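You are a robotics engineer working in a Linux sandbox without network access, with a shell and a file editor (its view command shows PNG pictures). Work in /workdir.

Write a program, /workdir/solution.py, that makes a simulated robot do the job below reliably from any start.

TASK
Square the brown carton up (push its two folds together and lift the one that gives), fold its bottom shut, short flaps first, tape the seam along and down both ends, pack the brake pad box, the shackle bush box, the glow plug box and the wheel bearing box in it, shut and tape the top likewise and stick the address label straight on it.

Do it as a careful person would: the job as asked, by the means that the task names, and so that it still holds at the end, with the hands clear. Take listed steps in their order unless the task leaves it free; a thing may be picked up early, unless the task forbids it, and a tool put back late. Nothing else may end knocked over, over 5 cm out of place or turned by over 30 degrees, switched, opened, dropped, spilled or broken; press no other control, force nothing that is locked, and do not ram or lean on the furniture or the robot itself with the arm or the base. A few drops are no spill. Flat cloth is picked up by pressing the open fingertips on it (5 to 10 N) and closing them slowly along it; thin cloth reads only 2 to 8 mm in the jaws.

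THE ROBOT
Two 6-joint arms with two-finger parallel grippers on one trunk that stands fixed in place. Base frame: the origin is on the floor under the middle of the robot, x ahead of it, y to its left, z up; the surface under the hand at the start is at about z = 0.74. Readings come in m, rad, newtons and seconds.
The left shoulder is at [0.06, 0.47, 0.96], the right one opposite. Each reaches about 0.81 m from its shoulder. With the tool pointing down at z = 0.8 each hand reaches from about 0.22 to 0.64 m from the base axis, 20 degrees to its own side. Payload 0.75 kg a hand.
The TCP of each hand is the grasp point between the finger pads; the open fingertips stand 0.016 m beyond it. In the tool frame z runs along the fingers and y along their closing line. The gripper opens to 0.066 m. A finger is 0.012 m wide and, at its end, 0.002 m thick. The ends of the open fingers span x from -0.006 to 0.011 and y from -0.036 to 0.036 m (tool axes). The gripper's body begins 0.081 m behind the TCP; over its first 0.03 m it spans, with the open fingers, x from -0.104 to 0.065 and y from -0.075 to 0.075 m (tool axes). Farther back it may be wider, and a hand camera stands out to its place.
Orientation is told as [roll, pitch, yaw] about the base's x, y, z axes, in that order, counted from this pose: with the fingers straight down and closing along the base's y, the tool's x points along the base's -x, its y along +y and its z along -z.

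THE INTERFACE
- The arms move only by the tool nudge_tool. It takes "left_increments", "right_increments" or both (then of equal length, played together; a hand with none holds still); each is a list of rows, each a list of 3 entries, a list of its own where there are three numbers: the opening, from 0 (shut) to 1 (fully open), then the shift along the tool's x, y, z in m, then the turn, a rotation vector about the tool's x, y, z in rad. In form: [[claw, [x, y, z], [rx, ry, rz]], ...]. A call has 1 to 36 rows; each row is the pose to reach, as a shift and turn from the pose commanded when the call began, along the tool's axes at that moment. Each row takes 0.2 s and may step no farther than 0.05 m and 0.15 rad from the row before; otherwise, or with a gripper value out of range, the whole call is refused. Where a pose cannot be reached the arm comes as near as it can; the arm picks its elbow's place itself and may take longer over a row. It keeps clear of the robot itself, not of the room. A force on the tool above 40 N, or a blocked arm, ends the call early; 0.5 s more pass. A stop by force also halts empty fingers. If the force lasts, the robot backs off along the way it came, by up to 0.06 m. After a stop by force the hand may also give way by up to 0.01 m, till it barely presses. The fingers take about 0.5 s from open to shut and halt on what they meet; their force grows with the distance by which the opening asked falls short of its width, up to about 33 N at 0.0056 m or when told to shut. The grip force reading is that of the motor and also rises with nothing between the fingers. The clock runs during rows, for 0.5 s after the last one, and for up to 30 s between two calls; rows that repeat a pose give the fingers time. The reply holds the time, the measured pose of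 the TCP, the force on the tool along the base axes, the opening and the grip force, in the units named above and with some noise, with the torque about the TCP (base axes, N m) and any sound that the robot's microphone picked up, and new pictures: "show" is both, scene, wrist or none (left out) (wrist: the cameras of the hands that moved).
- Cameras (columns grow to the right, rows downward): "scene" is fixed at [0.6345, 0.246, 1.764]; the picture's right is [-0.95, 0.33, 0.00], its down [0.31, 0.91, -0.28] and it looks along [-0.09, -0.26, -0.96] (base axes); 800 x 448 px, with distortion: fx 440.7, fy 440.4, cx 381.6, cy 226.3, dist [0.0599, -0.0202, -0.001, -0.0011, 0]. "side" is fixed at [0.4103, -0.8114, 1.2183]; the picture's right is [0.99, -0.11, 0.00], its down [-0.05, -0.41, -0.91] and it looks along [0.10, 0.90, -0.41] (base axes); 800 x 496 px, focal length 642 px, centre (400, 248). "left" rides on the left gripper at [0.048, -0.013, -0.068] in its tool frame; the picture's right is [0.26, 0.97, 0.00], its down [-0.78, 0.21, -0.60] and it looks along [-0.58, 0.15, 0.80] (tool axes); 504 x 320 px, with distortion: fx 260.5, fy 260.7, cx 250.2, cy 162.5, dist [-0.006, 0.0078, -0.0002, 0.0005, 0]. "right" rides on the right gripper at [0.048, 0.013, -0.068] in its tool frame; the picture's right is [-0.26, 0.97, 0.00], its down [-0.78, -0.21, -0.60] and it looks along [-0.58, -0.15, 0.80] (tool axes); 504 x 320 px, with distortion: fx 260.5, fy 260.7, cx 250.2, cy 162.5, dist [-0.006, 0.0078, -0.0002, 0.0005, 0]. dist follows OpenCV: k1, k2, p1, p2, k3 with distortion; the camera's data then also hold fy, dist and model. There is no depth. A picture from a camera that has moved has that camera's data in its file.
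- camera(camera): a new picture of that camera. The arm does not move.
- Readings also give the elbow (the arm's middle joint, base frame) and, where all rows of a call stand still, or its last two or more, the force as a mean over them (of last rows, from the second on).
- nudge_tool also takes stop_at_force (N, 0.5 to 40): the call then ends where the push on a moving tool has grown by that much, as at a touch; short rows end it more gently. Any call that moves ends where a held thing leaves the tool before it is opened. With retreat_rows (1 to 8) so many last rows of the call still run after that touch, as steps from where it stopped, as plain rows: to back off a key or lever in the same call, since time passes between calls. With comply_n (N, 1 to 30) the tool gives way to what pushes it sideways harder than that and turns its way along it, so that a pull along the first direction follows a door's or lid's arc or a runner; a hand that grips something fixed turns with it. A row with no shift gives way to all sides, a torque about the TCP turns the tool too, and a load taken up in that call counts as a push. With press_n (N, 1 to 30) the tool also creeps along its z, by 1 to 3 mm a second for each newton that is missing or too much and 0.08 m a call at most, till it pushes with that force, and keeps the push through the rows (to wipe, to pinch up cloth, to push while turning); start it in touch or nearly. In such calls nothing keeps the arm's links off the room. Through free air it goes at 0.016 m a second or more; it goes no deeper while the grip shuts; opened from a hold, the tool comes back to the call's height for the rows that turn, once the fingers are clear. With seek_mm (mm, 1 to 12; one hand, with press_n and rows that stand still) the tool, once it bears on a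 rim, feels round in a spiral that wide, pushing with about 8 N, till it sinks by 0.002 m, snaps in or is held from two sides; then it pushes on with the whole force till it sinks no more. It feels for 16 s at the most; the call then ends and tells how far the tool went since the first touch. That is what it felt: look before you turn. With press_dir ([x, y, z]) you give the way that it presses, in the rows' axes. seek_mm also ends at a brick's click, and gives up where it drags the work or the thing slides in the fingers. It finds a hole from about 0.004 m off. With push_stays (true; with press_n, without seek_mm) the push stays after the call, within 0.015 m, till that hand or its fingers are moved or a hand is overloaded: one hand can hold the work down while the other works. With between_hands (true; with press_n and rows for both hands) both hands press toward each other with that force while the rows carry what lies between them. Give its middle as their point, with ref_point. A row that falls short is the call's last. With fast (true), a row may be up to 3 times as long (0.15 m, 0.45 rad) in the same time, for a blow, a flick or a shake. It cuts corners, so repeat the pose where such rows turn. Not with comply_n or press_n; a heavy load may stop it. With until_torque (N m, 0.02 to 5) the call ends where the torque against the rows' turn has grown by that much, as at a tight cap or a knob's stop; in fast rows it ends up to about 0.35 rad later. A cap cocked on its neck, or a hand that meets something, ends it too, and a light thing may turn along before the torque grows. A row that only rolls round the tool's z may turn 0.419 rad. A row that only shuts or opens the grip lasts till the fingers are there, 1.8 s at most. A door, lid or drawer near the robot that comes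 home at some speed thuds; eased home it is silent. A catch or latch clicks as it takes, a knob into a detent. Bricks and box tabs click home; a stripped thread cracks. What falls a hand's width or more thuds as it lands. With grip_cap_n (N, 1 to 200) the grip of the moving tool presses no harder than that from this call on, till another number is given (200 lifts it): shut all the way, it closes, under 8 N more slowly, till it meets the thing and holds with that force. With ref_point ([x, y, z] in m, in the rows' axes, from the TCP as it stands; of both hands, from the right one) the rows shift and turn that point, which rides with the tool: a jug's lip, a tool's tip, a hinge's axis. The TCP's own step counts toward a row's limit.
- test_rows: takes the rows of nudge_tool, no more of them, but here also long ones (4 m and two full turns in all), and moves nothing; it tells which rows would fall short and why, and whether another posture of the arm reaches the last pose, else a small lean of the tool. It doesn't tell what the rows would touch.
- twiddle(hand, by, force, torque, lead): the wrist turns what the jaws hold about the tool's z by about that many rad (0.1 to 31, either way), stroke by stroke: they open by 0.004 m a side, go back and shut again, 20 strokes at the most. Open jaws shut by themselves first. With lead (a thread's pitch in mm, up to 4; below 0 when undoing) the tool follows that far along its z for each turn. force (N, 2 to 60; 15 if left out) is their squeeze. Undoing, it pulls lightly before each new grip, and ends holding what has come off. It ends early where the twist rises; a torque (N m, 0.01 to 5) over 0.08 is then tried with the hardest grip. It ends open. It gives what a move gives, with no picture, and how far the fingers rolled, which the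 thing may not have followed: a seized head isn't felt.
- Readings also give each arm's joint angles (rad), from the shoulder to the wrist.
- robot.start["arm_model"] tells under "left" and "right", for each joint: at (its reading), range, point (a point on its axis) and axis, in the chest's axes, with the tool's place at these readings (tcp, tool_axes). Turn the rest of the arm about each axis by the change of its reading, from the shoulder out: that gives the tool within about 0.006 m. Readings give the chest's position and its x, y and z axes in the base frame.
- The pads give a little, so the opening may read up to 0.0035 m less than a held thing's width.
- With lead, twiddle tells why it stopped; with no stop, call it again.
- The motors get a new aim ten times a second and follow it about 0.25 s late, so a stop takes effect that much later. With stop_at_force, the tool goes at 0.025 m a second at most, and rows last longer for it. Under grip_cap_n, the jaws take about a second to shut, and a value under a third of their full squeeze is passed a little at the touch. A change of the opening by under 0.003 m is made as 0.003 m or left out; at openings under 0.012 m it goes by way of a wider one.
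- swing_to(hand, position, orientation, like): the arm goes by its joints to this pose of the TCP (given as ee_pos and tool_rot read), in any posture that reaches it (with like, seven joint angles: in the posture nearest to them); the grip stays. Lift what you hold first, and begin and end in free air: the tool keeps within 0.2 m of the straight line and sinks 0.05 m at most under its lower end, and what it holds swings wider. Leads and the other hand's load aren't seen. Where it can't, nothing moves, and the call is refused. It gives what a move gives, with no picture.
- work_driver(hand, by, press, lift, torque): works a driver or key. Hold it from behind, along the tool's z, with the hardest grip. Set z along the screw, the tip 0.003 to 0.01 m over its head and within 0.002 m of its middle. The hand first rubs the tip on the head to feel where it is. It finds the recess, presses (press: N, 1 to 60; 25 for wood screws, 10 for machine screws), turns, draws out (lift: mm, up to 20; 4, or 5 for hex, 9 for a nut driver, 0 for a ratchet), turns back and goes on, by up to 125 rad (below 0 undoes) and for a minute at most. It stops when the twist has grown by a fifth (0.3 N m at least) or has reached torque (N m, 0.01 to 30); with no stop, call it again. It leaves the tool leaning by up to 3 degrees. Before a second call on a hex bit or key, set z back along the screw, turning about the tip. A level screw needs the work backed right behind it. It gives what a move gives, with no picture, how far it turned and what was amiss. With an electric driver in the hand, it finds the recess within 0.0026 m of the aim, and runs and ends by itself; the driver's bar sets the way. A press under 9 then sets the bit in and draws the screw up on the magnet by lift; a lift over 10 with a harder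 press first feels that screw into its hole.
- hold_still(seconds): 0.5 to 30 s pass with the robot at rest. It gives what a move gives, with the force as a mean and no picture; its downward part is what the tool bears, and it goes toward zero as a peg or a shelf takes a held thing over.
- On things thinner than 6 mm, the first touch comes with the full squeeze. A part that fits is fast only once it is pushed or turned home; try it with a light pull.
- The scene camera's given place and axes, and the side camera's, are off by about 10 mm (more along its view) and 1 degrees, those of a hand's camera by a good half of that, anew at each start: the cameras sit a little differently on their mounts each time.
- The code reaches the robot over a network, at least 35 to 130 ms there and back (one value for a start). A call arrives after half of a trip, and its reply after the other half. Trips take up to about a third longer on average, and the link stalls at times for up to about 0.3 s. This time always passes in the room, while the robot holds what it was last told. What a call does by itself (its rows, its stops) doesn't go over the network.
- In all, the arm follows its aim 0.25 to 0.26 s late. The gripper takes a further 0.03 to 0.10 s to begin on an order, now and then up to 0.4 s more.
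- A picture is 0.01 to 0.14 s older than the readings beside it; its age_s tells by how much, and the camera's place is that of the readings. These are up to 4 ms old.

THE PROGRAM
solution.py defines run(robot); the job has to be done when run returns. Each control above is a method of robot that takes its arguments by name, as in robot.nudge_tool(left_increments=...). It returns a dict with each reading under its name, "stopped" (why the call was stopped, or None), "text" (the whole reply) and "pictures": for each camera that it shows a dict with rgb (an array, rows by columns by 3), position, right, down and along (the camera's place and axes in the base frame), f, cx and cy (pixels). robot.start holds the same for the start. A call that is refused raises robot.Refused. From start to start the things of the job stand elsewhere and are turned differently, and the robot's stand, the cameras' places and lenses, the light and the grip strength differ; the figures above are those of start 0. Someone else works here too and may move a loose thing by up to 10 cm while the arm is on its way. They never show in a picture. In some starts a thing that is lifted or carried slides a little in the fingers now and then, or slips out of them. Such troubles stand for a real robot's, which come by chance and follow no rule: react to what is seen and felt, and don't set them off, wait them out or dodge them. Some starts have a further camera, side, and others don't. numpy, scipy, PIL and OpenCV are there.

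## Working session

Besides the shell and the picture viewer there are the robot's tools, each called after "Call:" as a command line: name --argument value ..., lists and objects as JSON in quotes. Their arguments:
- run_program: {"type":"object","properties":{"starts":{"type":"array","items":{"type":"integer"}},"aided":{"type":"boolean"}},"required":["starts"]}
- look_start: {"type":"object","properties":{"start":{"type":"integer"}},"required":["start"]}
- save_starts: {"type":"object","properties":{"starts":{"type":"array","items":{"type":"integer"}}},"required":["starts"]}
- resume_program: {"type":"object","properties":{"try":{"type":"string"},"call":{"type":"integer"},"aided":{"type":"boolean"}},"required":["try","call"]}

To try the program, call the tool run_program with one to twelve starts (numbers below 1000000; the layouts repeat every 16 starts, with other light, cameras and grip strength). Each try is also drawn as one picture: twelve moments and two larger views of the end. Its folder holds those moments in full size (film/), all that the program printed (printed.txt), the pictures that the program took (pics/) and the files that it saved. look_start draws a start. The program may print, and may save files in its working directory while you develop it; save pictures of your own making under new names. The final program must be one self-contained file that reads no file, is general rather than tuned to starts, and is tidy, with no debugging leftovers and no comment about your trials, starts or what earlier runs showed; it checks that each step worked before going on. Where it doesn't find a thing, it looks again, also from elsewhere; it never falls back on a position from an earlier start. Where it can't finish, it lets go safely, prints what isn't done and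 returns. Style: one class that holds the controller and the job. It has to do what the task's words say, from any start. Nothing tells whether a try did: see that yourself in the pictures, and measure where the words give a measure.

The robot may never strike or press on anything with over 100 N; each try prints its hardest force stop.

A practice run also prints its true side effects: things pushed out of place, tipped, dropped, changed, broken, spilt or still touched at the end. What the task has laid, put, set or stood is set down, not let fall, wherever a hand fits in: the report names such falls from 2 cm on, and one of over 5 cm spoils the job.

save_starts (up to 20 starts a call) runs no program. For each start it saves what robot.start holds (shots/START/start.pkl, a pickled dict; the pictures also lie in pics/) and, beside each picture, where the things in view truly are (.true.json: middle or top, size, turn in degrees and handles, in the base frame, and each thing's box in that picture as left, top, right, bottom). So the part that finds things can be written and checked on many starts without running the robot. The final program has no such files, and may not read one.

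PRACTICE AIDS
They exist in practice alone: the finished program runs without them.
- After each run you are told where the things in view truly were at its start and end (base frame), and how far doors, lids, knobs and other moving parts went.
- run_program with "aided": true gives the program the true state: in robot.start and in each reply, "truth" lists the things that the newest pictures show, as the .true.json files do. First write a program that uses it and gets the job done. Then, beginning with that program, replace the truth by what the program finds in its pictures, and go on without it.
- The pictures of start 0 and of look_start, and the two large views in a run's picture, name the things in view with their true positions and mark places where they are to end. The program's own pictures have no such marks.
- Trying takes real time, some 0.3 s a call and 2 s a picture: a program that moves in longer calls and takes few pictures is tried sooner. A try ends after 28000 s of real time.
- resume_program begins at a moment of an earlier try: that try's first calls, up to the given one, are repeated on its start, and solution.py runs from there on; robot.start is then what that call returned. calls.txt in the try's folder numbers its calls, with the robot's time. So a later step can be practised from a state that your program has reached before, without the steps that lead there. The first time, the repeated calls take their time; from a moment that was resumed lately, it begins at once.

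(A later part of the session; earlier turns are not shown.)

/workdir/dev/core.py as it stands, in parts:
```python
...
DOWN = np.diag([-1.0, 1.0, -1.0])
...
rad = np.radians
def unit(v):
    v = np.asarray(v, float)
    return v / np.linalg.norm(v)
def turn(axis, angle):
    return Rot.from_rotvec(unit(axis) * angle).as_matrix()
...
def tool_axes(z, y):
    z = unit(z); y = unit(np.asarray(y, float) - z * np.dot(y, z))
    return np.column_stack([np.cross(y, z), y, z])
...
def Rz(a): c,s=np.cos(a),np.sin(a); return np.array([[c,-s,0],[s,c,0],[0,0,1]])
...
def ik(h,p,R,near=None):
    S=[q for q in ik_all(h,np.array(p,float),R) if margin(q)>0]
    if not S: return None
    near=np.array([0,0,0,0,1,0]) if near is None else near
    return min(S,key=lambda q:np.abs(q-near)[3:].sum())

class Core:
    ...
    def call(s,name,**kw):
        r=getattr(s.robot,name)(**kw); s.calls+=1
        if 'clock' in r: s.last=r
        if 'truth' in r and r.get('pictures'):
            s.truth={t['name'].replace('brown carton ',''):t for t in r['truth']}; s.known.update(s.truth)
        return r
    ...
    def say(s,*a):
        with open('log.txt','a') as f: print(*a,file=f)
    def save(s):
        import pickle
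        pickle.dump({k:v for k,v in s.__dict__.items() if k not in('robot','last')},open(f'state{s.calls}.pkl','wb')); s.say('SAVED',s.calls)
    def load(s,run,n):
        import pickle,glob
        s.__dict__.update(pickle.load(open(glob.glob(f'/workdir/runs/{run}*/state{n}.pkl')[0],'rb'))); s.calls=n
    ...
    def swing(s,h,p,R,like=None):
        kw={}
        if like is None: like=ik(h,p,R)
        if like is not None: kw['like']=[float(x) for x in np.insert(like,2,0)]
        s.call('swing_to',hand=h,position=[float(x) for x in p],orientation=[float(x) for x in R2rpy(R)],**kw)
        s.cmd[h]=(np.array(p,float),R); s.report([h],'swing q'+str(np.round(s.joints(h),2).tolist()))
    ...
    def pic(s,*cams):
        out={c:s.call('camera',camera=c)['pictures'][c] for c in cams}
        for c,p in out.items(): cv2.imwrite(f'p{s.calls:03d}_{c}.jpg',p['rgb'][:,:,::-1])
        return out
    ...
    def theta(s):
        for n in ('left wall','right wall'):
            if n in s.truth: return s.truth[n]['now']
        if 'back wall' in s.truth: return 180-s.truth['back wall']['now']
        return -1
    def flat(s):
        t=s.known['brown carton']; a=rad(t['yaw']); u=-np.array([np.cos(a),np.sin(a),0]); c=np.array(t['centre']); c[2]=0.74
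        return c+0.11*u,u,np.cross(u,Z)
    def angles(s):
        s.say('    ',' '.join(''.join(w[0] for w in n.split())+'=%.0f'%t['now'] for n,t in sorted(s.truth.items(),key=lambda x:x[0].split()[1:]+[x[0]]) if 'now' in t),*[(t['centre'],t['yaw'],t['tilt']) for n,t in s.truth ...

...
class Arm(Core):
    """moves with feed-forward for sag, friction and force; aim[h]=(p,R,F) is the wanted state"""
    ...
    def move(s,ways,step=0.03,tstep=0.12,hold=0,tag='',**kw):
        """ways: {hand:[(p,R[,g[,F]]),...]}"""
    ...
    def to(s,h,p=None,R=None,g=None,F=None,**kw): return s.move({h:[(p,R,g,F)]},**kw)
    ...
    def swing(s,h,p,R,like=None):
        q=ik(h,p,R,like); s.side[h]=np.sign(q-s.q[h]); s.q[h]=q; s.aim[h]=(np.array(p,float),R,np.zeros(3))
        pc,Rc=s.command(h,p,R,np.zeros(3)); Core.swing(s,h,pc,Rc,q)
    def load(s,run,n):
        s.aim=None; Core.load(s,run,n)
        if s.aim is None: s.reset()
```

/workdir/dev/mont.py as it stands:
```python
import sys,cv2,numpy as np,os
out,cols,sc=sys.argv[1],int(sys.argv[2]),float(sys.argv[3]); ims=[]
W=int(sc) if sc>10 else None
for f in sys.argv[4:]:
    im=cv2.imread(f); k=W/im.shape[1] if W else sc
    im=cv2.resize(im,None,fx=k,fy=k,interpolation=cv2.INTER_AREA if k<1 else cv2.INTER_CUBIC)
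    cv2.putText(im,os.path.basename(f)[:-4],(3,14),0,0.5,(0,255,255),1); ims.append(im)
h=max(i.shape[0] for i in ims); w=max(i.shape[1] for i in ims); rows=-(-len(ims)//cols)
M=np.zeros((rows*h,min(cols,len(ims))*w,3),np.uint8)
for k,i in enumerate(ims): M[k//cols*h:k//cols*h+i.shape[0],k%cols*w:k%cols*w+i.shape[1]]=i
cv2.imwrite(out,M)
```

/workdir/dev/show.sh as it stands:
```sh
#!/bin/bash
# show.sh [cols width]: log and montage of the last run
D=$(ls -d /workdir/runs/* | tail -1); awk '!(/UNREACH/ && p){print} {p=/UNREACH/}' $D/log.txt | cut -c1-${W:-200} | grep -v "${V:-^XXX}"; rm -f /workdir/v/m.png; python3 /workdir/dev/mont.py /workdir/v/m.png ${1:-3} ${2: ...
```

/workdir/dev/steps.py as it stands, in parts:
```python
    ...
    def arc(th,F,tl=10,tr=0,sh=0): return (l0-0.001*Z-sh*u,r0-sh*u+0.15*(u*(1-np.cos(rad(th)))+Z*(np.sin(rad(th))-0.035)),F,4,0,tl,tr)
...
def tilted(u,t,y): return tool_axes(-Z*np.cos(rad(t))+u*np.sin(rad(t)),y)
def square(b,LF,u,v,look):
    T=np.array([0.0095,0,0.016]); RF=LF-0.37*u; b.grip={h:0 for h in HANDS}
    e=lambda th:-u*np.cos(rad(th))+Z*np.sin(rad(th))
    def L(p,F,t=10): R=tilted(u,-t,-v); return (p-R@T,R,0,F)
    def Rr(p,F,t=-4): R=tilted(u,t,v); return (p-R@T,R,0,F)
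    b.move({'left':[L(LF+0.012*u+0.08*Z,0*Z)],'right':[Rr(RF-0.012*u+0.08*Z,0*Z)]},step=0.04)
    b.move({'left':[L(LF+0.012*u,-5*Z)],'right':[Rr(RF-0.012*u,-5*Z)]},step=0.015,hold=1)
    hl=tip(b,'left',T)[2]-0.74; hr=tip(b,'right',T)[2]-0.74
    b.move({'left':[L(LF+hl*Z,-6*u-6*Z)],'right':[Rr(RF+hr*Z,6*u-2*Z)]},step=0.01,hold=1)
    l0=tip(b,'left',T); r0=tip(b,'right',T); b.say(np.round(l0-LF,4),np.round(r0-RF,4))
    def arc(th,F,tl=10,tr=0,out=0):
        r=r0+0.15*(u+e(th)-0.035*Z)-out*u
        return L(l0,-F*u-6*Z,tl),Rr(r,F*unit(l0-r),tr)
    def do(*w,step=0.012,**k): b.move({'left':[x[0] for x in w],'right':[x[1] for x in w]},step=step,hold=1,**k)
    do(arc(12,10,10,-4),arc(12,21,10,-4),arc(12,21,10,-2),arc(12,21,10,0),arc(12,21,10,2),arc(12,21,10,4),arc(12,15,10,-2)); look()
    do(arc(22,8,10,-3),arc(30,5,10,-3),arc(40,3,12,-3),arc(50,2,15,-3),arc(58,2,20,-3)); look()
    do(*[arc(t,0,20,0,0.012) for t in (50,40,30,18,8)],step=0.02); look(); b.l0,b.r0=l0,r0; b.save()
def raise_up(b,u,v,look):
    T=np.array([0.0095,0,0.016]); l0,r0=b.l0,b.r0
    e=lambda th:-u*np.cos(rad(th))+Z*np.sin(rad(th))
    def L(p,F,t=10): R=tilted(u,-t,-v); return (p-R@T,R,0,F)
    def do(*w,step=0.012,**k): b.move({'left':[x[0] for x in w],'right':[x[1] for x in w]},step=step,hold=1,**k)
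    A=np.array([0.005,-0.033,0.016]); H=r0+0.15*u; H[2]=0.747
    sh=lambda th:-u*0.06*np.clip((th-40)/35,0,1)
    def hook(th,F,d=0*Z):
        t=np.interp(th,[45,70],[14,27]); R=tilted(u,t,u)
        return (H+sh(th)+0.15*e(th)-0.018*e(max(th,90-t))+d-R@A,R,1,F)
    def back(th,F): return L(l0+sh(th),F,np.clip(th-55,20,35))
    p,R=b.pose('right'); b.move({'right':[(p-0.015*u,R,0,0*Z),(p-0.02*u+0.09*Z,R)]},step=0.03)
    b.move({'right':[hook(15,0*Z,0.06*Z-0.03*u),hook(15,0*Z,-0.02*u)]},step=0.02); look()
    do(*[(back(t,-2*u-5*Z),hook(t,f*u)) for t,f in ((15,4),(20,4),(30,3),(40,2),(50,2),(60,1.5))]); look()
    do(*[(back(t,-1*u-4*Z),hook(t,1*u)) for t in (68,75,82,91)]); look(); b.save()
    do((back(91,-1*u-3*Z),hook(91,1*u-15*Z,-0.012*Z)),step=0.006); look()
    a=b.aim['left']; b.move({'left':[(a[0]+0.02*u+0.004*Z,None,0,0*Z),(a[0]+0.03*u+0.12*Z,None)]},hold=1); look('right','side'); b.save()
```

Call:
resume_program --try "044_start12" --call 9 --aided true

```text
start 12: the program ran to its end; ended at 33 s after 12 calls; force stops 0; side effects: carton right is still touched; carton back is still touched; carton left is still touched; picture: runs/045_start12/film.png
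truly, at the start (base frame, m): brown carton middle [0.455, -0.025, 0.742], turned -90.0 degrees; brake pad box middle [0.33, 0.177, 0.759], turned -94.0 degrees; brown carton inside top [0.41, -0.025, 0.818], turned -90.0 degrees; shackle bush box middle [0.678, 0.224, 0.76], turned 68.0 degrees; glow plug box middle [0.415, 0.177, 0.752], turned -91.0 degrees; wheel bearing box middle [0.542, 0.268, 0.751], turned 94.0 degrees; address label middle [0.39, 0.317, 0.815], turned -90.0 degrees; brown carton front bottom flap middle [0.366, -0.025, 0.742], turned to 0.0 degrees (shut 90.0, open 0.0); brown carton left bottom flap middle [0.37, 0.01, 0.748], turned to 0.0 degrees (shut 90.0, open 0.0); brown carton back bottom flap middle [0.366, -0.175, 0.751], turned to 0.0 degrees (shut 90.0, open 0.0); brown carton left wall middle [0.455, 0.01, 0.748], turned to 2.0 degrees (shut 90.0, open 0.0); brown carton back wall middle [0.455, -0.175, 0.751], turned to 178.0 degrees (shut 90.0, open 0.0); brown carton right bottom flap middle [0.37, -0.21, 0.744], turned to -0.0 degrees (shut 90.0, open 0.0); brown carton right wall middle [0.455, -0.21, 0.744], turned to 2.0 degrees (shut 90.0, open 0.0); brown carton left top flap middle [0.54, 0.01, 0.748], turned to 0.0 degrees (shut 90.0, open 0.0); brown carton front top flap middle [0.544, -0.025, 0.742], turned to 0.0 degrees (shut 90.0, open 0.0)
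truly, at the end (base frame, m): brown carton middle [0.455, -0.026, 0.765], turned -86.0 degrees; brake pad box middle [0.33, 0.177, 0.759], turned -94.0 degrees; brown carton inside top [0.416, -0.015, 0.844], turned -86.0 degrees; shackle bush box middle [0.678, 0.224, 0.76], turned 68.0 degrees; glow plug box middle [0.415, 0.177, 0.752], turned -91.0 degrees; wheel bearing box middle [0.542, 0.268, 0.751], turned 94.0 degrees; address label middle [0.39, 0.317, 0.815], turned -90.0 degrees; brown carton right wall middle [0.469, -0.186, 0.838], turned to 37.5 degrees (shut 90.0, open 0.0); brown carton back wall middle [0.469, -0.127, 0.878], turned to 142.5 degrees (shut 90.0, open 0.0); brown carton left wall middle [0.455, 0.033, 0.805], turned to 37.5 degrees (shut 90.0, open 0.0); brown carton right top flap middle [0.553, -0.182, 0.832], turned to -0.0 degrees (shut 90.0, open 0.0); brown carton right bottom flap middle [0.384, -0.19, 0.844], turned to -0.0 degrees (shut 90.0, open 0.0); brown carton back top flap middle [0.557, -0.122, 0.872], turned to 0.0 degrees (shut 90.0, open 0.0); brown carton back bottom flap middle [0.38, -0.131, 0.885], turned to 0.0 degrees (shut 90.0, open 0.0); brown carton left bottom flap middle [0.371, 0.029, 0.811], turned to 0.0 degrees (shut 90.0, open 0.0); brown carton left top flap middle [0.54, 0.038, 0.799], turned to -1.1 degrees (shut 90.0, open 0.0)
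truly, parts that move: brown carton front bottom flap turns from 90 (shut) to 0 (open) degrees: 0 at the start, 0 to 0 on the way, 0 at the end; brown carton left bottom flap turns from 90 (shut) to 0 (open) degrees: 0 at the start, 0 to 0 on the way, 0 at the end; brown carton back bottom flap turns from 90 (shut) to 0 (open) degrees: 0 at the start, 0 to 0 on the way, 0 at the end; brown carton left wall turns from 90 (shut) to 0 (open) degrees: 2 at the start, 2 to 56.5 on the way, 37.5 at the end; brown carton back wall turns from 90 (shut) to 0 (open) degrees: 178 at the start, 123.5 to 178 on the way, 142.5 at the end; brown carton right bottom flap turns from 90 (shut) to 0 (open) degrees: -0 at the start, -0 to -0 on the way, -0 at the end; brown carton right wall turns from 90 (shut) to 0 (open) degrees: 2 at the start, 2 to 56.5 on the way, 37.5 at the end; brown carton left top flap turns from 90 (shut) to 0 (open) degrees: 0 at the start, -1.1 to 0 on the way, -1.1 at the end
```

```bash
cd /workdir; dev/show.sh 4 400 | tail -14
```

```text
10 t18  r:[0.462,-0.322,0.854] e[4,2,-2] F[1,1,-1] o0.000
11 t22  r:[0.463,-0.268,0.789] e[1,1,-3] F[1,-1,2] o0.066
     lbf=0 rbf=-0 btf=0 ltf=0 rtf=-0 bw=165 lw=15 rw=15 ([0.456, -0.023, 0.742], -90.0, 0)
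13 t26  l:[0.463,0.079,0.755] e[10,10,2] F[-5,11,12] o0.000 r:[0.462,-0.216,0.884] e[1,-1,-3] F[5,0,0] o0.066
     bbf=0 lbf=0 rbf=-0 btf=0 ltf=0 rtf=-0 bw=130 lw=50 rw=50 ([0.464, -0.049, 0.75], -92.0, 4)
15 t29  l:[0.463,0.055,0.753] e[10,9,5] F[4,3,4] o0.000 r:[0.482,-0.199,0.91] e[20,-27,2] F[-6,-16,6] o0.066
     bbf=0 lbf=0 rbf=-0 btf=0 ltf=-0 rtf=-0 bw=132 lw=48 rw=48 ([0.471, -0.07, 0.773], -88.0, 15)
SAVED 16
17 t30  l:[0.464,0.059,0.753] e[11,13,4] F[-1,9,7] o0.000 r:[0.484,-0.206,0.896] e[22,-34,-1] F[-4,-21,20] o0.066
     bbf=0 lbf=0 rbf=-0 btf=0 ltf=-1 rtf=-0 bw=132 lw=48 rw=48 ([0.473, -0.067, 0.766], -88.0, 12)
19 t32  l:[0.443,0.1,0.756] e[-10,24,-113] F[2,1,-1] o0.000 stopped in row 6 (left hand): the arm was blocked (hand on something outside); the commanded pose is now the m
     bbf=0 lbf=0 rbf=-0 btf=0 ltf=-1 rtf=-0 bw=142 lw=38 rw=38 ([0.455, -0.026, 0.765], -86.0, 10)
SAVED 21
```

```bash
cd /workdir; cat > solution.py <<'EOF'
import sys; sys.path.insert(0,'/workdir/dev')
from steps import *
def run(robot):
    b=Arm(robot); b.load('042',20); LF,u,v=b.flat(); T=np.array([0.005,0,0.016])
    def look(*c): b.pic(*(c or ('side',))); b.angles()
    a=b.aim['right']; b.to('right',a[0]+0.006*u,F=4*u-3*Z,hold=1,step=0.005); look(); LF,u,v=b.flat()
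    H=LF-0.0505*v-0.002*u+0.095*Z
    d=lambda f:-v*np.cos(rad(f))-u*np.sin(rad(f)); n=lambda f:u*np.cos(rad(f))-v*np.sin(rad(f))
    def left(f,off=0.003,r=0.058,az=None):
        az=rad(np.interp(f,[0,90,130],[15,45,60]) if az is None else az); el=rad(18)
        z=(-u*np.cos(az)+v*np.sin(az))*np.cos(el)-Z*np.sin(el); R=tool_axes(z,np.cross(z,-Z))
        if R[2,0]>0: R=R@Rz(np.pi)
        return (H+r*d(f)+off*n(f)-R@T,R,0)
    p,R,_=left(0,0.04); b.swing('left',p+0.04*Z,R)
    b.move({'left':[left(0,0.04),left(0),left(15)]},step=0.015,hold=1); look()
    b.move({'left':[left(f) for f in (30,45)]},step=0.015,hold=1); look()
    if b.theta()<70: return
    b.move({'left':[left(f) for f in (60,75,90)]},step=0.015,hold=1); look()
    b.move({'left':[left(f) for f in (105,120)]},step=0.015,hold=1); look('side','left'); b.save()
    b.move({'left':[left(f) for f in (105,90,70,50,30,10,0)]+[left(0,0.03)]},step=0.02,hold=1); look(); b.save()
    a=b.aim['right']; b.to('right',a[0]-0.02*u+0.003*Z,F=0*Z,hold=1); look()
    b.to('right',a[0]-0.08*u+0.01*Z,F=0*Z,hold=1,step=0.01); look()
EOF
```

```text
(no output)
```

Call:
resume_program --try "042_start12" --call 20 --aided true

```text
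start 12: the program ran to its end; ended at 41 s after 7 calls; force stops 0; side effects: none; picture: runs/046_start12/film.png
truly, at the start (base frame, m): brown carton middle [0.455, -0.025, 0.742], turned -90.0 degrees; brake pad box middle [0.33, 0.177, 0.759], turned -94.0 degrees; brown carton inside top [0.41, -0.025, 0.818], turned -90.0 degrees; shackle bush box middle [0.678, 0.224, 0.76], turned 68.0 degrees; glow plug box middle [0.415, 0.177, 0.752], turned -91.0 degrees; wheel bearing box middle [0.542, 0.268, 0.751], turned 94.0 degrees; address label middle [0.39, 0.317, 0.815], turned -90.0 degrees; brown carton front bottom flap middle [0.366, -0.025, 0.742], turned to 0.0 degrees (shut 90.0, open 0.0); brown carton left bottom flap middle [0.37, 0.01, 0.748], turned to 0.0 degrees (shut 90.0, open 0.0); brown carton back bottom flap middle [0.366, -0.175, 0.751], turned to 0.0 degrees (shut 90.0, open 0.0); brown carton left wall middle [0.455, 0.01, 0.748], turned to 2.0 degrees (shut 90.0, open 0.0); brown carton back wall middle [0.455, -0.175, 0.751], turned to 178.0 degrees (shut 90.0, open 0.0); brown carton right bottom flap middle [0.37, -0.21, 0.744], turned to -0.0 degrees (shut 90.0, open 0.0); brown carton right wall middle [0.455, -0.21, 0.744], turned to 2.0 degrees (shut 90.0, open 0.0); brown carton left top flap middle [0.54, 0.01, 0.748], turned to 0.0 degrees (shut 90.0, open 0.0); brown carton front top flap middle [0.544, -0.025, 0.742], turned to 0.0 degrees (shut 90.0, open 0.0)
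truly, at the end (base frame, m): brown carton middle [0.47, 0.001, 0.742], turned -91.0 degrees; brake pad box middle [0.33, 0.177, 0.759], turned -94.0 degrees; brown carton inside top [0.426, 0.002, 0.818], turned -91.0 degrees; shackle bush box middle [0.678, 0.224, 0.76], turned 68.0 degrees; glow plug box middle [0.415, 0.177, 0.752], turned -91.0 degrees; wheel bearing box middle [0.542, 0.268, 0.751], turned 94.0 degrees; address label middle [0.39, 0.317, 0.815], turned -90.0 degrees; brown carton left bottom flap middle [0.386, 0.053, 0.79], turned to 0.0 degrees (shut 90.0, open 0.0); brown carton back wall middle [0.468, -0.12, 0.834], turned to 143.7 degrees (shut 90.0, open 0.0); brown carton left wall middle [0.471, 0.052, 0.79], turned to 36.3 degrees (shut 90.0, open 0.0); brown carton front bottom flap middle [0.381, 0.003, 0.742], turned to 0.0 degrees (shut 90.0, open 0.0); brown carton back top flap middle [0.557, -0.121, 0.834], turned to 0.0 degrees (shut 90.0, open 0.0); brown carton back bottom flap middle [0.379, -0.118, 0.834], turned to -0.0 degrees (shut 90.0, open 0.0); brown carton right wall middle [0.467, -0.17, 0.787], turned to 36.3 degrees (shut 90.0, open 0.0); brown carton right top flap middle [0.552, -0.172, 0.786], turned to -0.0 degrees (shut 90.0, open 0.0); brown carton right bottom flap middle [0.382, -0.169, 0.786], turned to -0.0 degrees (shut 90.0, open 0.0)
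truly, parts that move: brown carton front bottom flap turns from 90 (shut) to 0 (open) degrees: 0 at the start, 0 to 0 on the way, 0 at the end; brown carton left bottom flap turns from 90 (shut) to 0 (open) degrees: 0 at the start, 0 to 0 on the way, 0 at the end; brown carton back bottom flap turns from 90 (shut) to 0 (open) degrees: 0 at the start, 0 to 0 on the way, -0 at the end; brown carton left wall turns from 90 (shut) to 0 (open) degrees: 2 at the start, 2 to 87.5 on the way, 36.3 at the end; brown carton back wall turns from 90 (shut) to 0 (open) degrees: 178 at the start, 92.5 to 178 on the way, 143.7 at the end; brown carton right bottom flap turns from 90 (shut) to 0 (open) degrees: -0 at the start, -0 to -0 on the way, -0 at the end; brown carton right wall turns from 90 (shut) to 0 (open) degrees: 2 at the start, 2 to 87.5 on the way, 36.3 at the end; brown carton left top flap turns from 90 (shut) to 0 (open) degrees: 0 at the start, 0 to 0 on the way, -0 at the end
```

```bash
cd /workdir; dev/show.sh 4 400
```

```text
21 t34  r:[0.463,-0.148,0.924] e[-5,10,5] F[-5,-3,0] o0.066
     bbf=-0 fbf=0 lbf=0 rbf=-0 btf=0 ltf=-0 rtf=-0 bw=144 lw=36 rw=36 ([0.47, 0.001, 0.742], -91.0, 0)
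23 t37 swing q[0.45,0.34,2.37,-1.04,-1.01,0.38] l:[0.36,0.164,0.89] e[0,0,6] F[1,-1,2] o0.000
24 t39  l:[0.359,0.112,0.841] e[-1,1,-4] F[2,-1,-2] o0.000
     bbf=-0 fbf=0 lbf=0 rbf=-0 btf=0 ltf=-0 rtf=-0 bw=144 lw=36 rw=36 ([0.47, 0.001, 0.742], -91.0, 0)
26 t41  l:[0.372,0.084,0.844] e[1,0,0] F[-2,2,2] o0.000
     bbf=-0 fbf=0 lbf=0 rbf=-0 btf=0 ltf=-0 rtf=-0 bw=144 lw=36 rw=36 ([0.47, 0.001, 0.742], -91.0, 0)
```

```bash
cd /workdir; python3 - <<'EOF'
s=open('dev/steps.py').read()
i=s.index("    do(*[arc(t,0,20,0,0.012)")
s=s[:i]+'''    b.l0,b.r0=l0,r0; b.save()
def diamond(b,u0,v0,look,top=125,wait=10,goal=(0.47,-0.20)):
    T=np.array([0.0095,0,0.016]); l0,r0=b.l0,b.r0
    def do(*w,step=0.012,**k): b.move({'left':[x[0] for x in w],'right':[x[1] for x in w]},step=step,hold=1,**k)
    B0=r0+0.15*u0; B0[2]=0.74; span=(l0-B0)@u0; B1=np.array([*goal,0.74]); a0=np.arctan2(u0[0],u0[1])
    def at(th,F,k,out=0):
        u=np.array([np.sin(a0*(1-k)),np.cos(a0*(1-k)),0]); v=np.cross(u,Z); B=B0+(B1-B0)*k
        ps=rad(np.interp(th,[58,70,85,100,115,150],[0,6,18,30,40,60])); t=rad(th)-ps
        l=B+span*(u*np.cos(ps)+Z*np.sin(ps))+(l0[2]-0.74)*Z; r=B+0.15*(-u*np.cos(t)+Z*(np.sin(t)-0.045))-out*u
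        RL=tilted(u,-np.interp(th,[58,120],[20,30]),-v); RR=tilted(u,np.interp(th,[58,120],[-3,4]),v); d=unit(l-r)
        return (l-RL@T,RL,0,-F*d-(3 if th<60 else 0)*Z),(r-RR@T,RR,0,F*d)
    do(*[at(t,2,k) for t,k in ((58,0),(70,0.1),(85,0.3),(100,0.6))]); look()
    do(*[at(t,2,k) for t,k in ((112,0.8),(top,1))]); look()
    b.call('hold_still',seconds=wait)
    do(*[at(t,1,1) for t in (112,100,85,70,58)]); look()
    do(*[at(t,0,1,0.012) for t in (50,40,30)]); look(); b.save()
'''
open('dev/steps.py','w').write(s)
EOF
cat > solution.py <<'EOF'
import sys; sys.path.insert(0,'/workdir/dev')
from steps import *
def run(robot):
    b=Arm(robot); LF,u,v=b.flat()
    def look(*c): b.pic(*(c or ('side',))); b.angles()
    square(b,LF,u,v,look); diamond(b,u,v,look)
EOF
```

```text
(no output)
```

Call:
run_program --starts '[12]' --aided true

```text
start 12: the program ran to its end; ended at 38 s after 16 calls; force stops 0; side effects: none; picture: runs/047_start12/film.png
truly, at the start (base frame, m): brown carton middle [0.455, -0.025, 0.742], turned -90.0 degrees; brake pad box middle [0.33, 0.177, 0.759], turned -94.0 degrees; brown carton inside top [0.41, -0.025, 0.818], turned -90.0 degrees; shackle bush box middle [0.678, 0.224, 0.76], turned 68.0 degrees; glow plug box middle [0.415, 0.177, 0.752], turned -91.0 degrees; wheel bearing box middle [0.542, 0.268, 0.751], turned 94.0 degrees; address label middle [0.39, 0.317, 0.815], turned -90.0 degrees; brown carton front bottom flap middle [0.366, -0.025, 0.742], turned to 0.0 degrees (shut 90.0, open 0.0); brown carton left bottom flap middle [0.37, 0.01, 0.748], turned to 0.0 degrees (shut 90.0, open 0.0); brown carton back bottom flap middle [0.366, -0.175, 0.751], turned to 0.0 degrees (shut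 90.0, open 0.0); brown carton left wall middle [0.455, 0.01, 0.748], turned to 2.0 degrees (shut 90.0, open 0.0); brown carton back wall middle [0.455, -0.175, 0.751], turned to 178.0 degrees (shut 90.0, open 0.0); brown carton right bottom flap middle [0.37, -0.21, 0.744], turned to -0.0 degrees (shut 90.0, open 0.0); brown carton right wall middle [0.455, -0.21, 0.744], turned to 2.0 degrees (shut 90.0, open 0.0); brown carton left top flap middle [0.54, 0.01, 0.748], turned to 0.0 degrees (shut 90.0, open 0.0); brown carton front top flap middle [0.544, -0.025, 0.742], turned to 0.0 degrees (shut 90.0, open 0.0)
truly, at the end (base frame, m): brown carton middle [0.471, -0.092, 0.742], turned -90.0 degrees; brake pad box middle [0.33, 0.177, 0.759], turned -94.0 degrees; brown carton inside top [0.427, -0.092, 0.818], turned -90.0 degrees; shackle bush box middle [0.678, 0.224, 0.76], turned 68.0 degrees; glow plug box middle [0.415, 0.177, 0.752], turned -91.0 degrees; wheel bearing box middle [0.542, 0.268, 0.751], turned 94.0 degrees; address label middle [0.39, 0.317, 0.815], turned -90.0 degrees; red tape gun middle [0.46, -0.386, 0.769], turned 0.0 degrees; brown carton left wall middle [0.471, -0.001, 0.816], turned to 73.5 degrees (shut 90.0, open 0.0); brown carton left bottom flap middle [0.387, -0.001, 0.816], turned to 0.0 degrees (shut 90.0, open 0.0); brown carton left top flap middle [0.556, -0.002, 0.816], turned to -0.0 degrees (shut 90.0, open 0.0); brown carton right wall middle [0.471, -0.225, 0.815], turned to 73.5 degrees (shut 90.0, open 0.0); brown carton right bottom flap middle [0.386, -0.225, 0.815], turned to -0.0 degrees (shut 90.0, open 0.0); brown carton right top flap middle [0.556, -0.225, 0.815], turned to -0.0 degrees (shut 90.0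, open 0.0); brown carton front bottom flap middle [0.382, -0.092, 0.742], turned to 0.0 degrees (shut 90.0, open 0.0); brown carton front top flap middle [0.56, -0.092, 0.742], turned to 0.0 degrees (shut 90.0, open 0.0)
truly, parts that move: brown carton front bottom flap turns from 90 (shut) to 0 (open) degrees: 0 at the start, 0 to 0 on the way, 0 at the end; brown carton left bottom flap turns from 90 (shut) to 0 (open) degrees: 0 at the start, 0 to 0 on the way, 0 at the end; brown carton back bottom flap turns from 90 (shut) to 0 (open) degrees: 0 at the start, 0 to 0 on the way, 0 at the end; brown carton left wall turns from 90 (shut) to 0 (open) degrees: 2 at the start, 2 to 126.5 on the way, 73.5 at the end; brown carton back wall turns from 90 (shut) to 0 (open) degrees: 178 at the start, 53.5 to 178 on the way, 106.5 at the end; brown carton right bottom flap turns from 90 (shut) to 0 (open) degrees: -0 at the start, -0 to -0 on the way, -0 at the end; brown carton right wall turns from 90 (shut) to 0 (open) degrees: 2 at the start, 2 to 126.5 on the way, 73.5 at the end; brown carton left top flap turns from 90 (shut) to 0 (open) degrees: 0 at the start, 0 to 0 on the way, -0 at the end
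```

```bash
cd /workdir; dev/show.sh 3 400 | tail -12
```

```text
6 t14  l:[0.452,0.108,0.755] e[-1,4,2] F[1,2,8] o0.000 r:[0.457,-0.229,0.874] e[0,-1,-3] F[-6,-6,0] o0.000
     fbf=0 lbf=0 rbf=-0 btf=-0 ltf=-0 rtf=-0 bw=125 lw=55 rw=55 ([0.456, -0.019, 0.743], -90.0, 1)
SAVED 7
8 t17  l:[0.467,0.043,0.864] e[2,4,-1] F[-6,8,1] o0.000 r:[0.466,-0.236,0.887] e[1,2,-3] F[4,1,-1] o0.000
     bbf=0 lbf=0 rbf=-0 btf=-0 ltf=-0 rtf=-0 bw=81 lw=99 rw=99 ([0.468, -0.069, 0.799], -91.0, 32)
10 t20  l:[0.471,-0.022,0.913] e[1,2,-2] F[-9,10,-1] o0.000 r:[0.47,-0.235,0.894] e[1,3,-2] F[-1,-1,-2] o0.000
     bbf=0 lbf=0 rbf=-0 btf=-0 ltf=-0 rtf=-0 bw=55 lw=125 rw=125 ([0.472, -0.113, 0.824], -91.0, 49)
13 t35  l:[0.469,0.044,0.754] e[-1,0,1] F[-8,10,12] o0.000 r:[0.471,-0.286,0.874] e[1,2,-3] F[2,1,2] o0.000
     fbf=0 lbf=0 rbf=-0 ltf=-0 rtf=-0 bw=106 lw=74 rw=74 ([0.471, -0.092, 0.742], -90.0, 0)
15 t37  l:[0.469,0.044,0.754] e[-1,0,2] F[-9,9,12] o0.000 r:[0.471,-0.35,0.82] e[1,1,-4] F[0,1,2] o0.000
     fbf=0 lbf=0 rbf=-0 ftf=0 ltf=-0 rtf=-0 lw=74 rw=74 ([0.471, -0.092, 0.742], -90.0, 0)
SAVED 16
```

View /workdir/v/m.png

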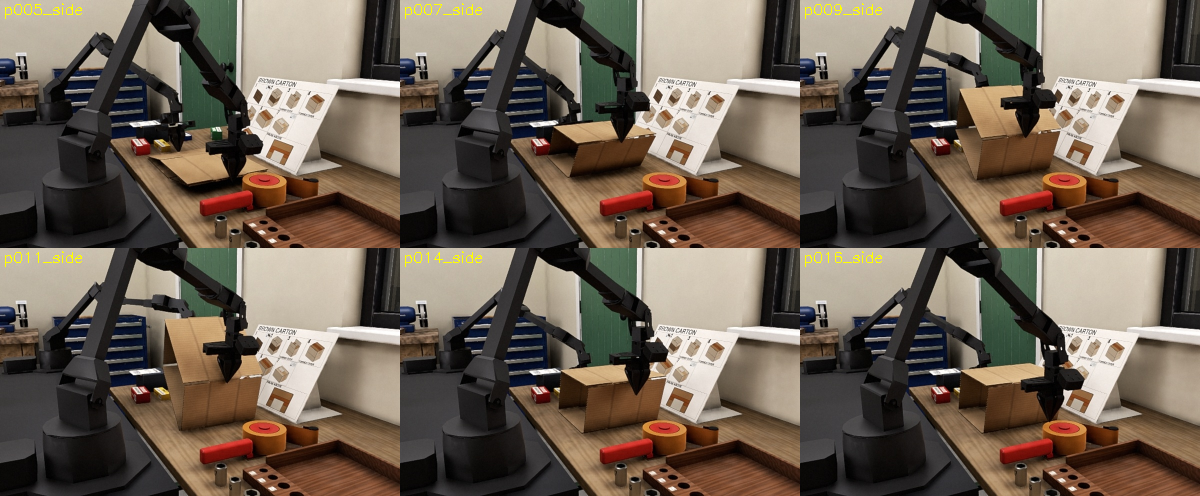

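```bash
cd /workdir; python3 - <<'EOF'
s=open('dev/steps.py').read()
i=s.index("    do(*[at(t,2,k) for t,k in ((58,0)")
s=s[:i]+'''    do(*[at(t,2,k) for t,k in ((58,0),(70,0.1),(85,0.3),(100,0.6))]); look()
    do(*[at(t,2,k) for t,k in ((112,0.8),(125,1),(top,1))]); look()
    b.call('hold_still',seconds=wait)
    do(*[at(t,0,1) for t in (125,112,100,90)]); look()
    l,r=at(90,0,1); u=Y
    do(((l[0]-0.05*Z+0.02*u,l[1],0,0*Z),(r[0]-0.015*u,r[1],0,0*Z)),((l[0]-0.05*Z+0.05*u,l[1],0,0*Z),(r[0]-0.05*u,r[1],0,0*Z))); look(); b.save()
'''
s=s.replace("np.interp(th,[58,120],[20,30])","np.interp(th,[58,120,145],[20,30,38])").replace("np.interp(th,[58,120],[-3,4])","np.interp(th,[58,120,145],[-3,4,14])").replace("[0,6,18,30,40,60]","[0,6,18,30,40,55]")
open('dev/steps.py','w').write(s)
EOF
cat > solution.py <<'EOF'
import sys; sys.path.insert(0,'/workdir/dev')
from steps import *
def run(robot):
    b=Arm(robot); b.load('047',7); LF,u,v=b.flat()
    def look(*c): b.pic(*(c or ('side',))); b.angles()
    diamond(b,u,v,look,top=141,wait=10)
    for k in range(3): b.call('hold_still',seconds=30); look()
EOF
```

```text
(no output)
```

Call:
resume_program --try "047_start12" --call 7 --aided true

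```text
start 12: the program ran to its end; ended at 129 s after 15 calls; force stops 0; side effects: none; picture: runs/048_start12/film.png
truly, at the start (base frame, m): brown carton middle [0.455, -0.025, 0.742], turned -90.0 degrees; brake pad box middle [0.33, 0.177, 0.759], turned -94.0 degrees; brown carton inside top [0.41, -0.025, 0.818], turned -90.0 degrees; shackle bush box middle [0.678, 0.224, 0.76], turned 68.0 degrees; glow plug box middle [0.415, 0.177, 0.752], turned -91.0 degrees; wheel bearing box middle [0.542, 0.268, 0.751], turned 94.0 degrees; address label middle [0.39, 0.317, 0.815], turned -90.0 degrees; brown carton front bottom flap middle [0.366, -0.025, 0.742], turned to 0.0 degrees (shut 90.0, open 0.0); brown carton left bottom flap middle [0.37, 0.01, 0.748], turned to 0.0 degrees (shut 90.0, open 0.0); brown carton back bottom flap middle [0.366, -0.175, 0.751], turned to 0.0 degrees (shut 90.0, open 0.0); brown carton left wall middle [0.455, 0.01, 0.748], turned to 2.0 degrees (shut 90.0, open 0.0); brown carton back wall middle [0.455, -0.175, 0.751], turned to 178.0 degrees (shut 90.0, open 0.0); brown carton right bottom flap middle [0.37, -0.21, 0.744], turned to -0.0 degrees (shut 90.0, open 0.0); brown carton right wall middle [0.455, -0.21, 0.744], turned to 2.0 degrees (shut 90.0, open 0.0); brown carton left top flap middle [0.54, 0.01, 0.748], turned to 0.0 degrees (shut 90.0, open 0.0); brown carton front top flap middle [0.544, -0.025, 0.742], turned to 0.0 degrees (shut 90.0, open 0.0)
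truly, at the end (base frame, m): brown carton middle [0.471, -0.092, 0.742], turned -90.0 degrees; brake pad box middle [0.33, 0.177, 0.759], turned -94.0 degrees; brown carton inside top [0.427, -0.091, 0.818], turned -90.0 degrees; shackle bush box middle [0.678, 0.224, 0.76], turned 68.0 degrees; glow plug box middle [0.415, 0.177, 0.752], turned -91.0 degrees; wheel bearing box middle [0.542, 0.268, 0.751], turned 94.0 degrees; address label middle [0.39, 0.317, 0.815], turned -90.0 degrees; brown carton left wall middle [0.472, 0.007, 0.818], turned to 79.7 degrees (shut 90.0, open 0.0); brown carton left bottom flap middle [0.387, 0.007, 0.818], turned to 0.0 degrees (shut 90.0, open 0.0); brown carton left top flap middle [0.557, 0.007, 0.818], turned to -0.0 degrees (shut 90.0, open 0.0); brown carton right wall middle [0.471, -0.217, 0.817], turned to 79.7 degrees (shut 90.0, open 0.0); red tape gun middle [0.46, -0.386, 0.769], turned 0.0 degrees; brown carton right top flap middle [0.556, -0.217, 0.817], turned to -0.0 degrees (shut 90.0, open 0.0); brown carton right bottom flap middle [0.386, -0.216, 0.817], turned to -0.0 degrees (shut 90.0, open 0.0); brown carton front bottom flap middle [0.383, -0.091, 0.742], turned to 0.0 degrees (shut 90.0, open 0.0); brown carton front top flap middle [0.56, -0.092, 0.742], turned to 0.0 degrees (shut 90.0, open 0.0)
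truly, parts that move: brown carton front bottom flap turns from 90 (shut) to 0 (open) degrees: 0 at the start, 0 to 0 on the way, 0 at the end; brown carton left bottom flap turns from 90 (shut) to 0 (open) degrees: 0 at the start, 0 to 0 on the way, 0 at the end; brown carton back bottom flap turns from 90 (shut) to 0 (open) degrees: 0 at the start, 0 to 0 on the way, 0 at the end; brown carton left wall turns from 90 (shut) to 0 (open) degrees: 2 at the start, 2 to 135 on the way, 79.7 at the end; brown carton back wall turns from 90 (shut) to 0 (open) degrees: 178 at the start, 45 to 178 on the way, 93 at the end; brown carton right bottom flap turns from 90 (shut) to 0 (open) degrees: -0 at the start, -0 to -0 on the way, -0 at the end; brown carton right wall turns from 90 (shut) to 0 (open) degrees: 2 at the start, 2 to 135 on the way, 79.7 at the end; brown carton left top flap turns from 90 (shut) to 0 (open) degrees: 0 at the start, 0 to 0 on the way, -0 at the end
```

```bash
cd /workdir; dev/show.sh 4 400 | tail -14
```

```text
8 t17  l:[0.467,0.043,0.864] e[3,4,-2] F[-6,9,1] o0.000 r:[0.466,-0.235,0.887] e[1,2,-3] F[4,0,-2] o0.000
     bbf=0 lbf=0 rbf=-0 btf=-0 ltf=-0 rtf=-0 bw=82 lw=98 rw=98 ([0.468, -0.069, 0.799], -91.0, 31)
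10 t20  l:[0.475,-0.034,0.924] e[5,5,-2] F[-9,13,0] o0.000 r:[0.475,-0.222,0.896] e[5,-9,-1] F[0,-6,0] o0.000
     bbf=0 lbf=0 rbf=-0 btf=-0 ltf=-0 rtf=-0 bw=45 lw=135 rw=135 ([0.475, -0.117, 0.831], -93.0, 54)
13 t34  l:[0.47,0.032,0.831] e[0,3,-6] F[-1,2,1] o0.000 r:[0.47,-0.267,0.887] e[0,-1,-1] F[3,1,0] o0.000
     bbf=0 lbf=0 rbf=-0 btf=-0 ltf=-0 rtf=-0 bw=93 lw=87 rw=87 ([0.472, -0.089, 0.782], -91.0, 22)
15 t37  l:[0.468,0.08,0.786] e[-2,1,-2] F[6,-5,-2] o0.000 r:[0.471,-0.317,0.883] e[1,-1,-5] F[6,2,-2] o0.000
     fbf=0 lbf=0 rbf=-0 ftf=0 ltf=-0 rtf=-0 lw=80 rw=80 ([0.471, -0.092, 0.742], -90.0, 0)
SAVED 16
     fbf=0 lbf=0 rbf=-0 ftf=0 ltf=-0 rtf=-0 lw=80 rw=80 ([0.471, -0.092, 0.742], -90.0, 0)
     fbf=0 lbf=0 rbf=-0 ftf=0 ltf=-0 rtf=-0 lw=80 rw=80 ([0.471, -0.092, 0.742], -90.0, 0)
     fbf=0 lbf=0 rbf=-0 ftf=0 ltf=-0 rtf=-0 lw=80 rw=80 ([0.471, -0.092, 0.742], -90.0, 0)
```

View /workdir/v/m.png

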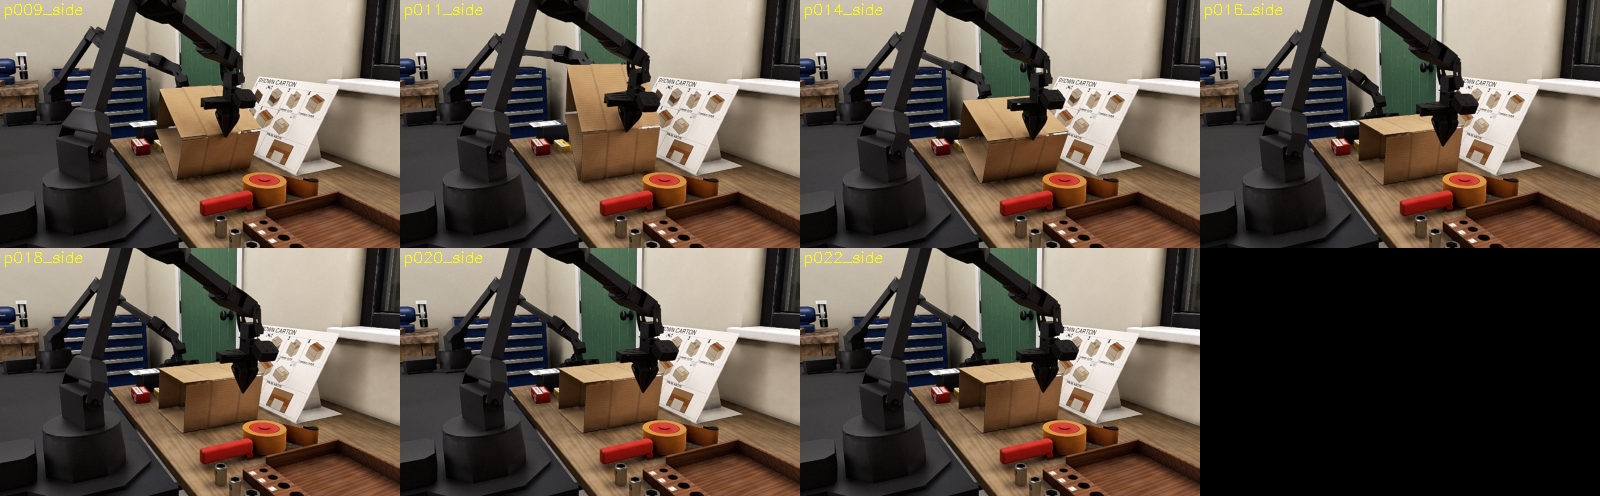

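```bash
cd /workdir; cat > solution.py <<'EOF'
import sys; sys.path.insert(0,'/workdir/dev')
from steps import *
def run(robot):
    b=Arm(robot); b.load('047',7); LF,u,v=b.flat()
    def look(*c): b.pic(*(c or ('side',))); b.angles()
    diamond(b,u,v,look,top=135,wait=3)
    h='right'; LF,u,v=b.flat()
    b.move({'left':[(b.aim['left'][0]+0.17*Z+0.03*u,None)],'right':[(b.aim['right'][0]+0.1*Z,None)]})
    b.swing('left',np.array([0.33,0.25,1.03]),DOWN)
    P=LF-0.11*u+0.1255*v; E=np.array([-0.251,0.153])
    def at(a,pitch,depth=0.025,g=0.6,d=0*Z):
        A=turn(u,rad(a)); z=turn(u,rad(pitch))@v; R=tool_axes(z,np.cross(u,z))
        return (P+A@(-(0.251-depth)*v+0.153*Z)+d-0.008*z,R,g)
    p,R,_=at(0,15,-0.03); b.say(ik(h,p,R),ik(h,p,R@Rz(np.pi)))
    b.save()
EOF
sed -i "s/    b.call('hold_still',seconds=wait)/    for k in range(wait): b.call('hold_still',seconds=30)/" dev/steps.py
```

```text
(no output)
```

Call:
resume_program --try "047_start12" --call 7 --aided true

```text
start 12: the program ran to its end; ended at 121 s after 13 calls; force stops 0; side effects: none; picture: runs/049_start12/film.png
truly, at the start (base frame, m): brown carton middle [0.455, -0.025, 0.742], turned -90.0 degrees; brake pad box middle [0.33, 0.177, 0.759], turned -94.0 degrees; brown carton inside top [0.41, -0.025, 0.818], turned -90.0 degrees; shackle bush box middle [0.678, 0.224, 0.76], turned 68.0 degrees; glow plug box middle [0.415, 0.177, 0.752], turned -91.0 degrees; wheel bearing box middle [0.542, 0.268, 0.751], turned 94.0 degrees; address label middle [0.39, 0.317, 0.815], turned -90.0 degrees; brown carton front bottom flap middle [0.366, -0.025, 0.742], turned to 0.0 degrees (shut 90.0, open 0.0); brown carton left bottom flap middle [0.37, 0.01,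 0.748], turned to 0.0 degrees (shut 90.0, open 0.0); brown carton back bottom flap middle [0.366, -0.175, 0.751], turned to 0.0 degrees (shut 90.0, open 0.0); brown carton left wall middle [0.455, 0.01, 0.748], turned to 2.0 degrees (shut 90.0, open 0.0); brown carton back wall middle [0.455, -0.175, 0.751], turned to 178.0 degrees (shut 90.0, open 0.0); brown carton right bottom flap middle [0.37, -0.21, 0.744], turned to -0.0 degrees (shut 90.0, open 0.0); brown carton right wall middle [0.455, -0.21, 0.744], turned to 2.0 degrees (shut 90.0, open 0.0); brown carton left top flap middle [0.54, 0.01, 0.748], turned to 0.0 degrees (shut 90.0, open 0.0); brown carton front top flap middle [0.544, -0.025, 0.742], turned to 0.0 degrees (shut 90.0, open 0.0)
truly, at the end (base frame, m): brown carton middle [0.472, -0.092, 0.742], turned -90.0 degrees; brake pad box middle [0.33, 0.177, 0.759], turned -94.0 degrees; shackle bush box middle [0.678, 0.224, 0.76], turned 68.0 degrees; glow plug box middle [0.415, 0.177, 0.752], turned -91.0 degrees; wheel bearing box middle [0.542, 0.268, 0.751], turned 94.0 degrees; address label middle [0.39, 0.317, 0.815], turned -90.0 degrees; brown carton right wall middle [0.472, -0.216, 0.817], turned to 80.4 degrees (shut 90.0, open 0.0); brown carton right top flap middle [0.557, -0.217, 0.817], turned to -0.0 degrees (shut 90.0, open 0.0); brown carton right bottom flap middle [0.387, -0.216, 0.817], turned to -0.0 degrees (shut 90.0, open 0.0); brown carton back wall middle [0.472, -0.117, 0.893], turned to 99.6 degrees (shut 90.0, open 0.0); red tape gun middle [0.46, -0.386, 0.769], turned 0.0 degrees; brown carton back top flap middle [0.561, -0.117, 0.893], turned to 0.1 degrees (shut 90.0, open 0.0); brown carton back bottom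 flap middle [0.383, -0.117, 0.893], turned to 0.1 degrees (shut 90.0, open 0.0); label feeder middle [0.416, 0.317, 0.777], turned -90.0 degrees; seventeen millimetre socket middle [0.317, -0.479, 0.76], turned -90.0 degrees; brown carton left bottom flap middle [0.387, 0.007, 0.818], turned to 0.0 degrees (shut 90.0, open 0.0)
truly, parts that move: brown carton front bottom flap turns from 90 (shut) to 0 (open) degrees: 0 at the start, 0 to 0 on the way, 0 at the end; brown carton left bottom flap turns from 90 (shut) to 0 (open) degrees: 0 at the start, 0 to 0 on the way, 0 at the end; brown carton back bottom flap turns from 90 (shut) to 0 (open) degrees: 0 at the start, 0 to 0.1 on the way, 0.1 at the end; brown carton left wall turns from 90 (shut) to 0 (open) degrees: 2 at the start, 2 to 135 on the way, 80.4 at the end; brown carton back wall turns from 90 (shut) to 0 (open) degrees: 178 at the start, 45 to 178 on the way, 99.6 at the end; brown carton right bottom flap turns from 90 (shut) to 0 (open) degrees: -0 at the start, -0 to -0 on the way, -0 at the end; brown carton right wall turns from 90 (shut) to 0 (open) degrees: 2 at the start, 2 to 135 on the way, 80.4 at the end; brown carton left top flap turns from 90 (shut) to 0 (open) degrees: 0 at the start, 0 to 0 on the way, 0 at the end
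```

```bash
cd /workdir; dev/show.sh 4 400 | tail -11
```

```text
10 t20  l:[0.473,-0.029,0.92] e[3,2,0] F[-8,10,0] o0.000 r:[0.469,-0.219,0.895] e[-1,3,-2] F[4,1,-1] o0.000
     bbf=0 lbf=0 rbf=-0 btf=-0 ltf=-0 rtf=-0 bw=45 lw=135 rw=135 ([0.474, -0.115, 0.828], -92.0, 53)
15 t115  l:[0.47,0.03,0.833] e[0,2,-5] F[1,0,2] o0.000 r:[0.47,-0.267,0.888] e[0,-1,0] F[0,0,0] o0.000
     bbf=0 lbf=0 rbf=-0 btf=0 ltf=0 rtf=-0 bw=92 lw=88 rw=88 ([0.473, -0.09, 0.783], -91.0, 22)
17 t118  l:[0.468,0.08,0.785] e[-2,2,-2] F[7,-5,-2] o0.000 r:[0.472,-0.316,0.884] e[2,-1,-5] F[6,3,-1] o0.000
     fbf=0 lbf=0 rbf=-0 ftf=0 ltf=0 rtf=-0 bw=100 lw=80 rw=80 ([0.472, -0.092, 0.742], -90.0, 0)
SAVED 18
19 t120  l:[0.471,0.107,0.958] e[1,-1,1] F[1,0,-3] o0.000 r:[0.472,-0.316,0.985] e[2,0,-4] F[1,0,-2] o0.000
20 t121 swing q[0.68,-0.03,1.71,-0.0,1.47,0.68] l:[0.33,0.251,1.029] e[0,1,-1] F[4,-3,1] o0.000
[ 1.42403586  0.53206253  1.97347349 -1.52883765  1.27436107  0.9091183 ] [ 1.42403586  0.53206253  1.97347349 -1.52883765  1.27436107 -2.23247435]
SAVED 20
```

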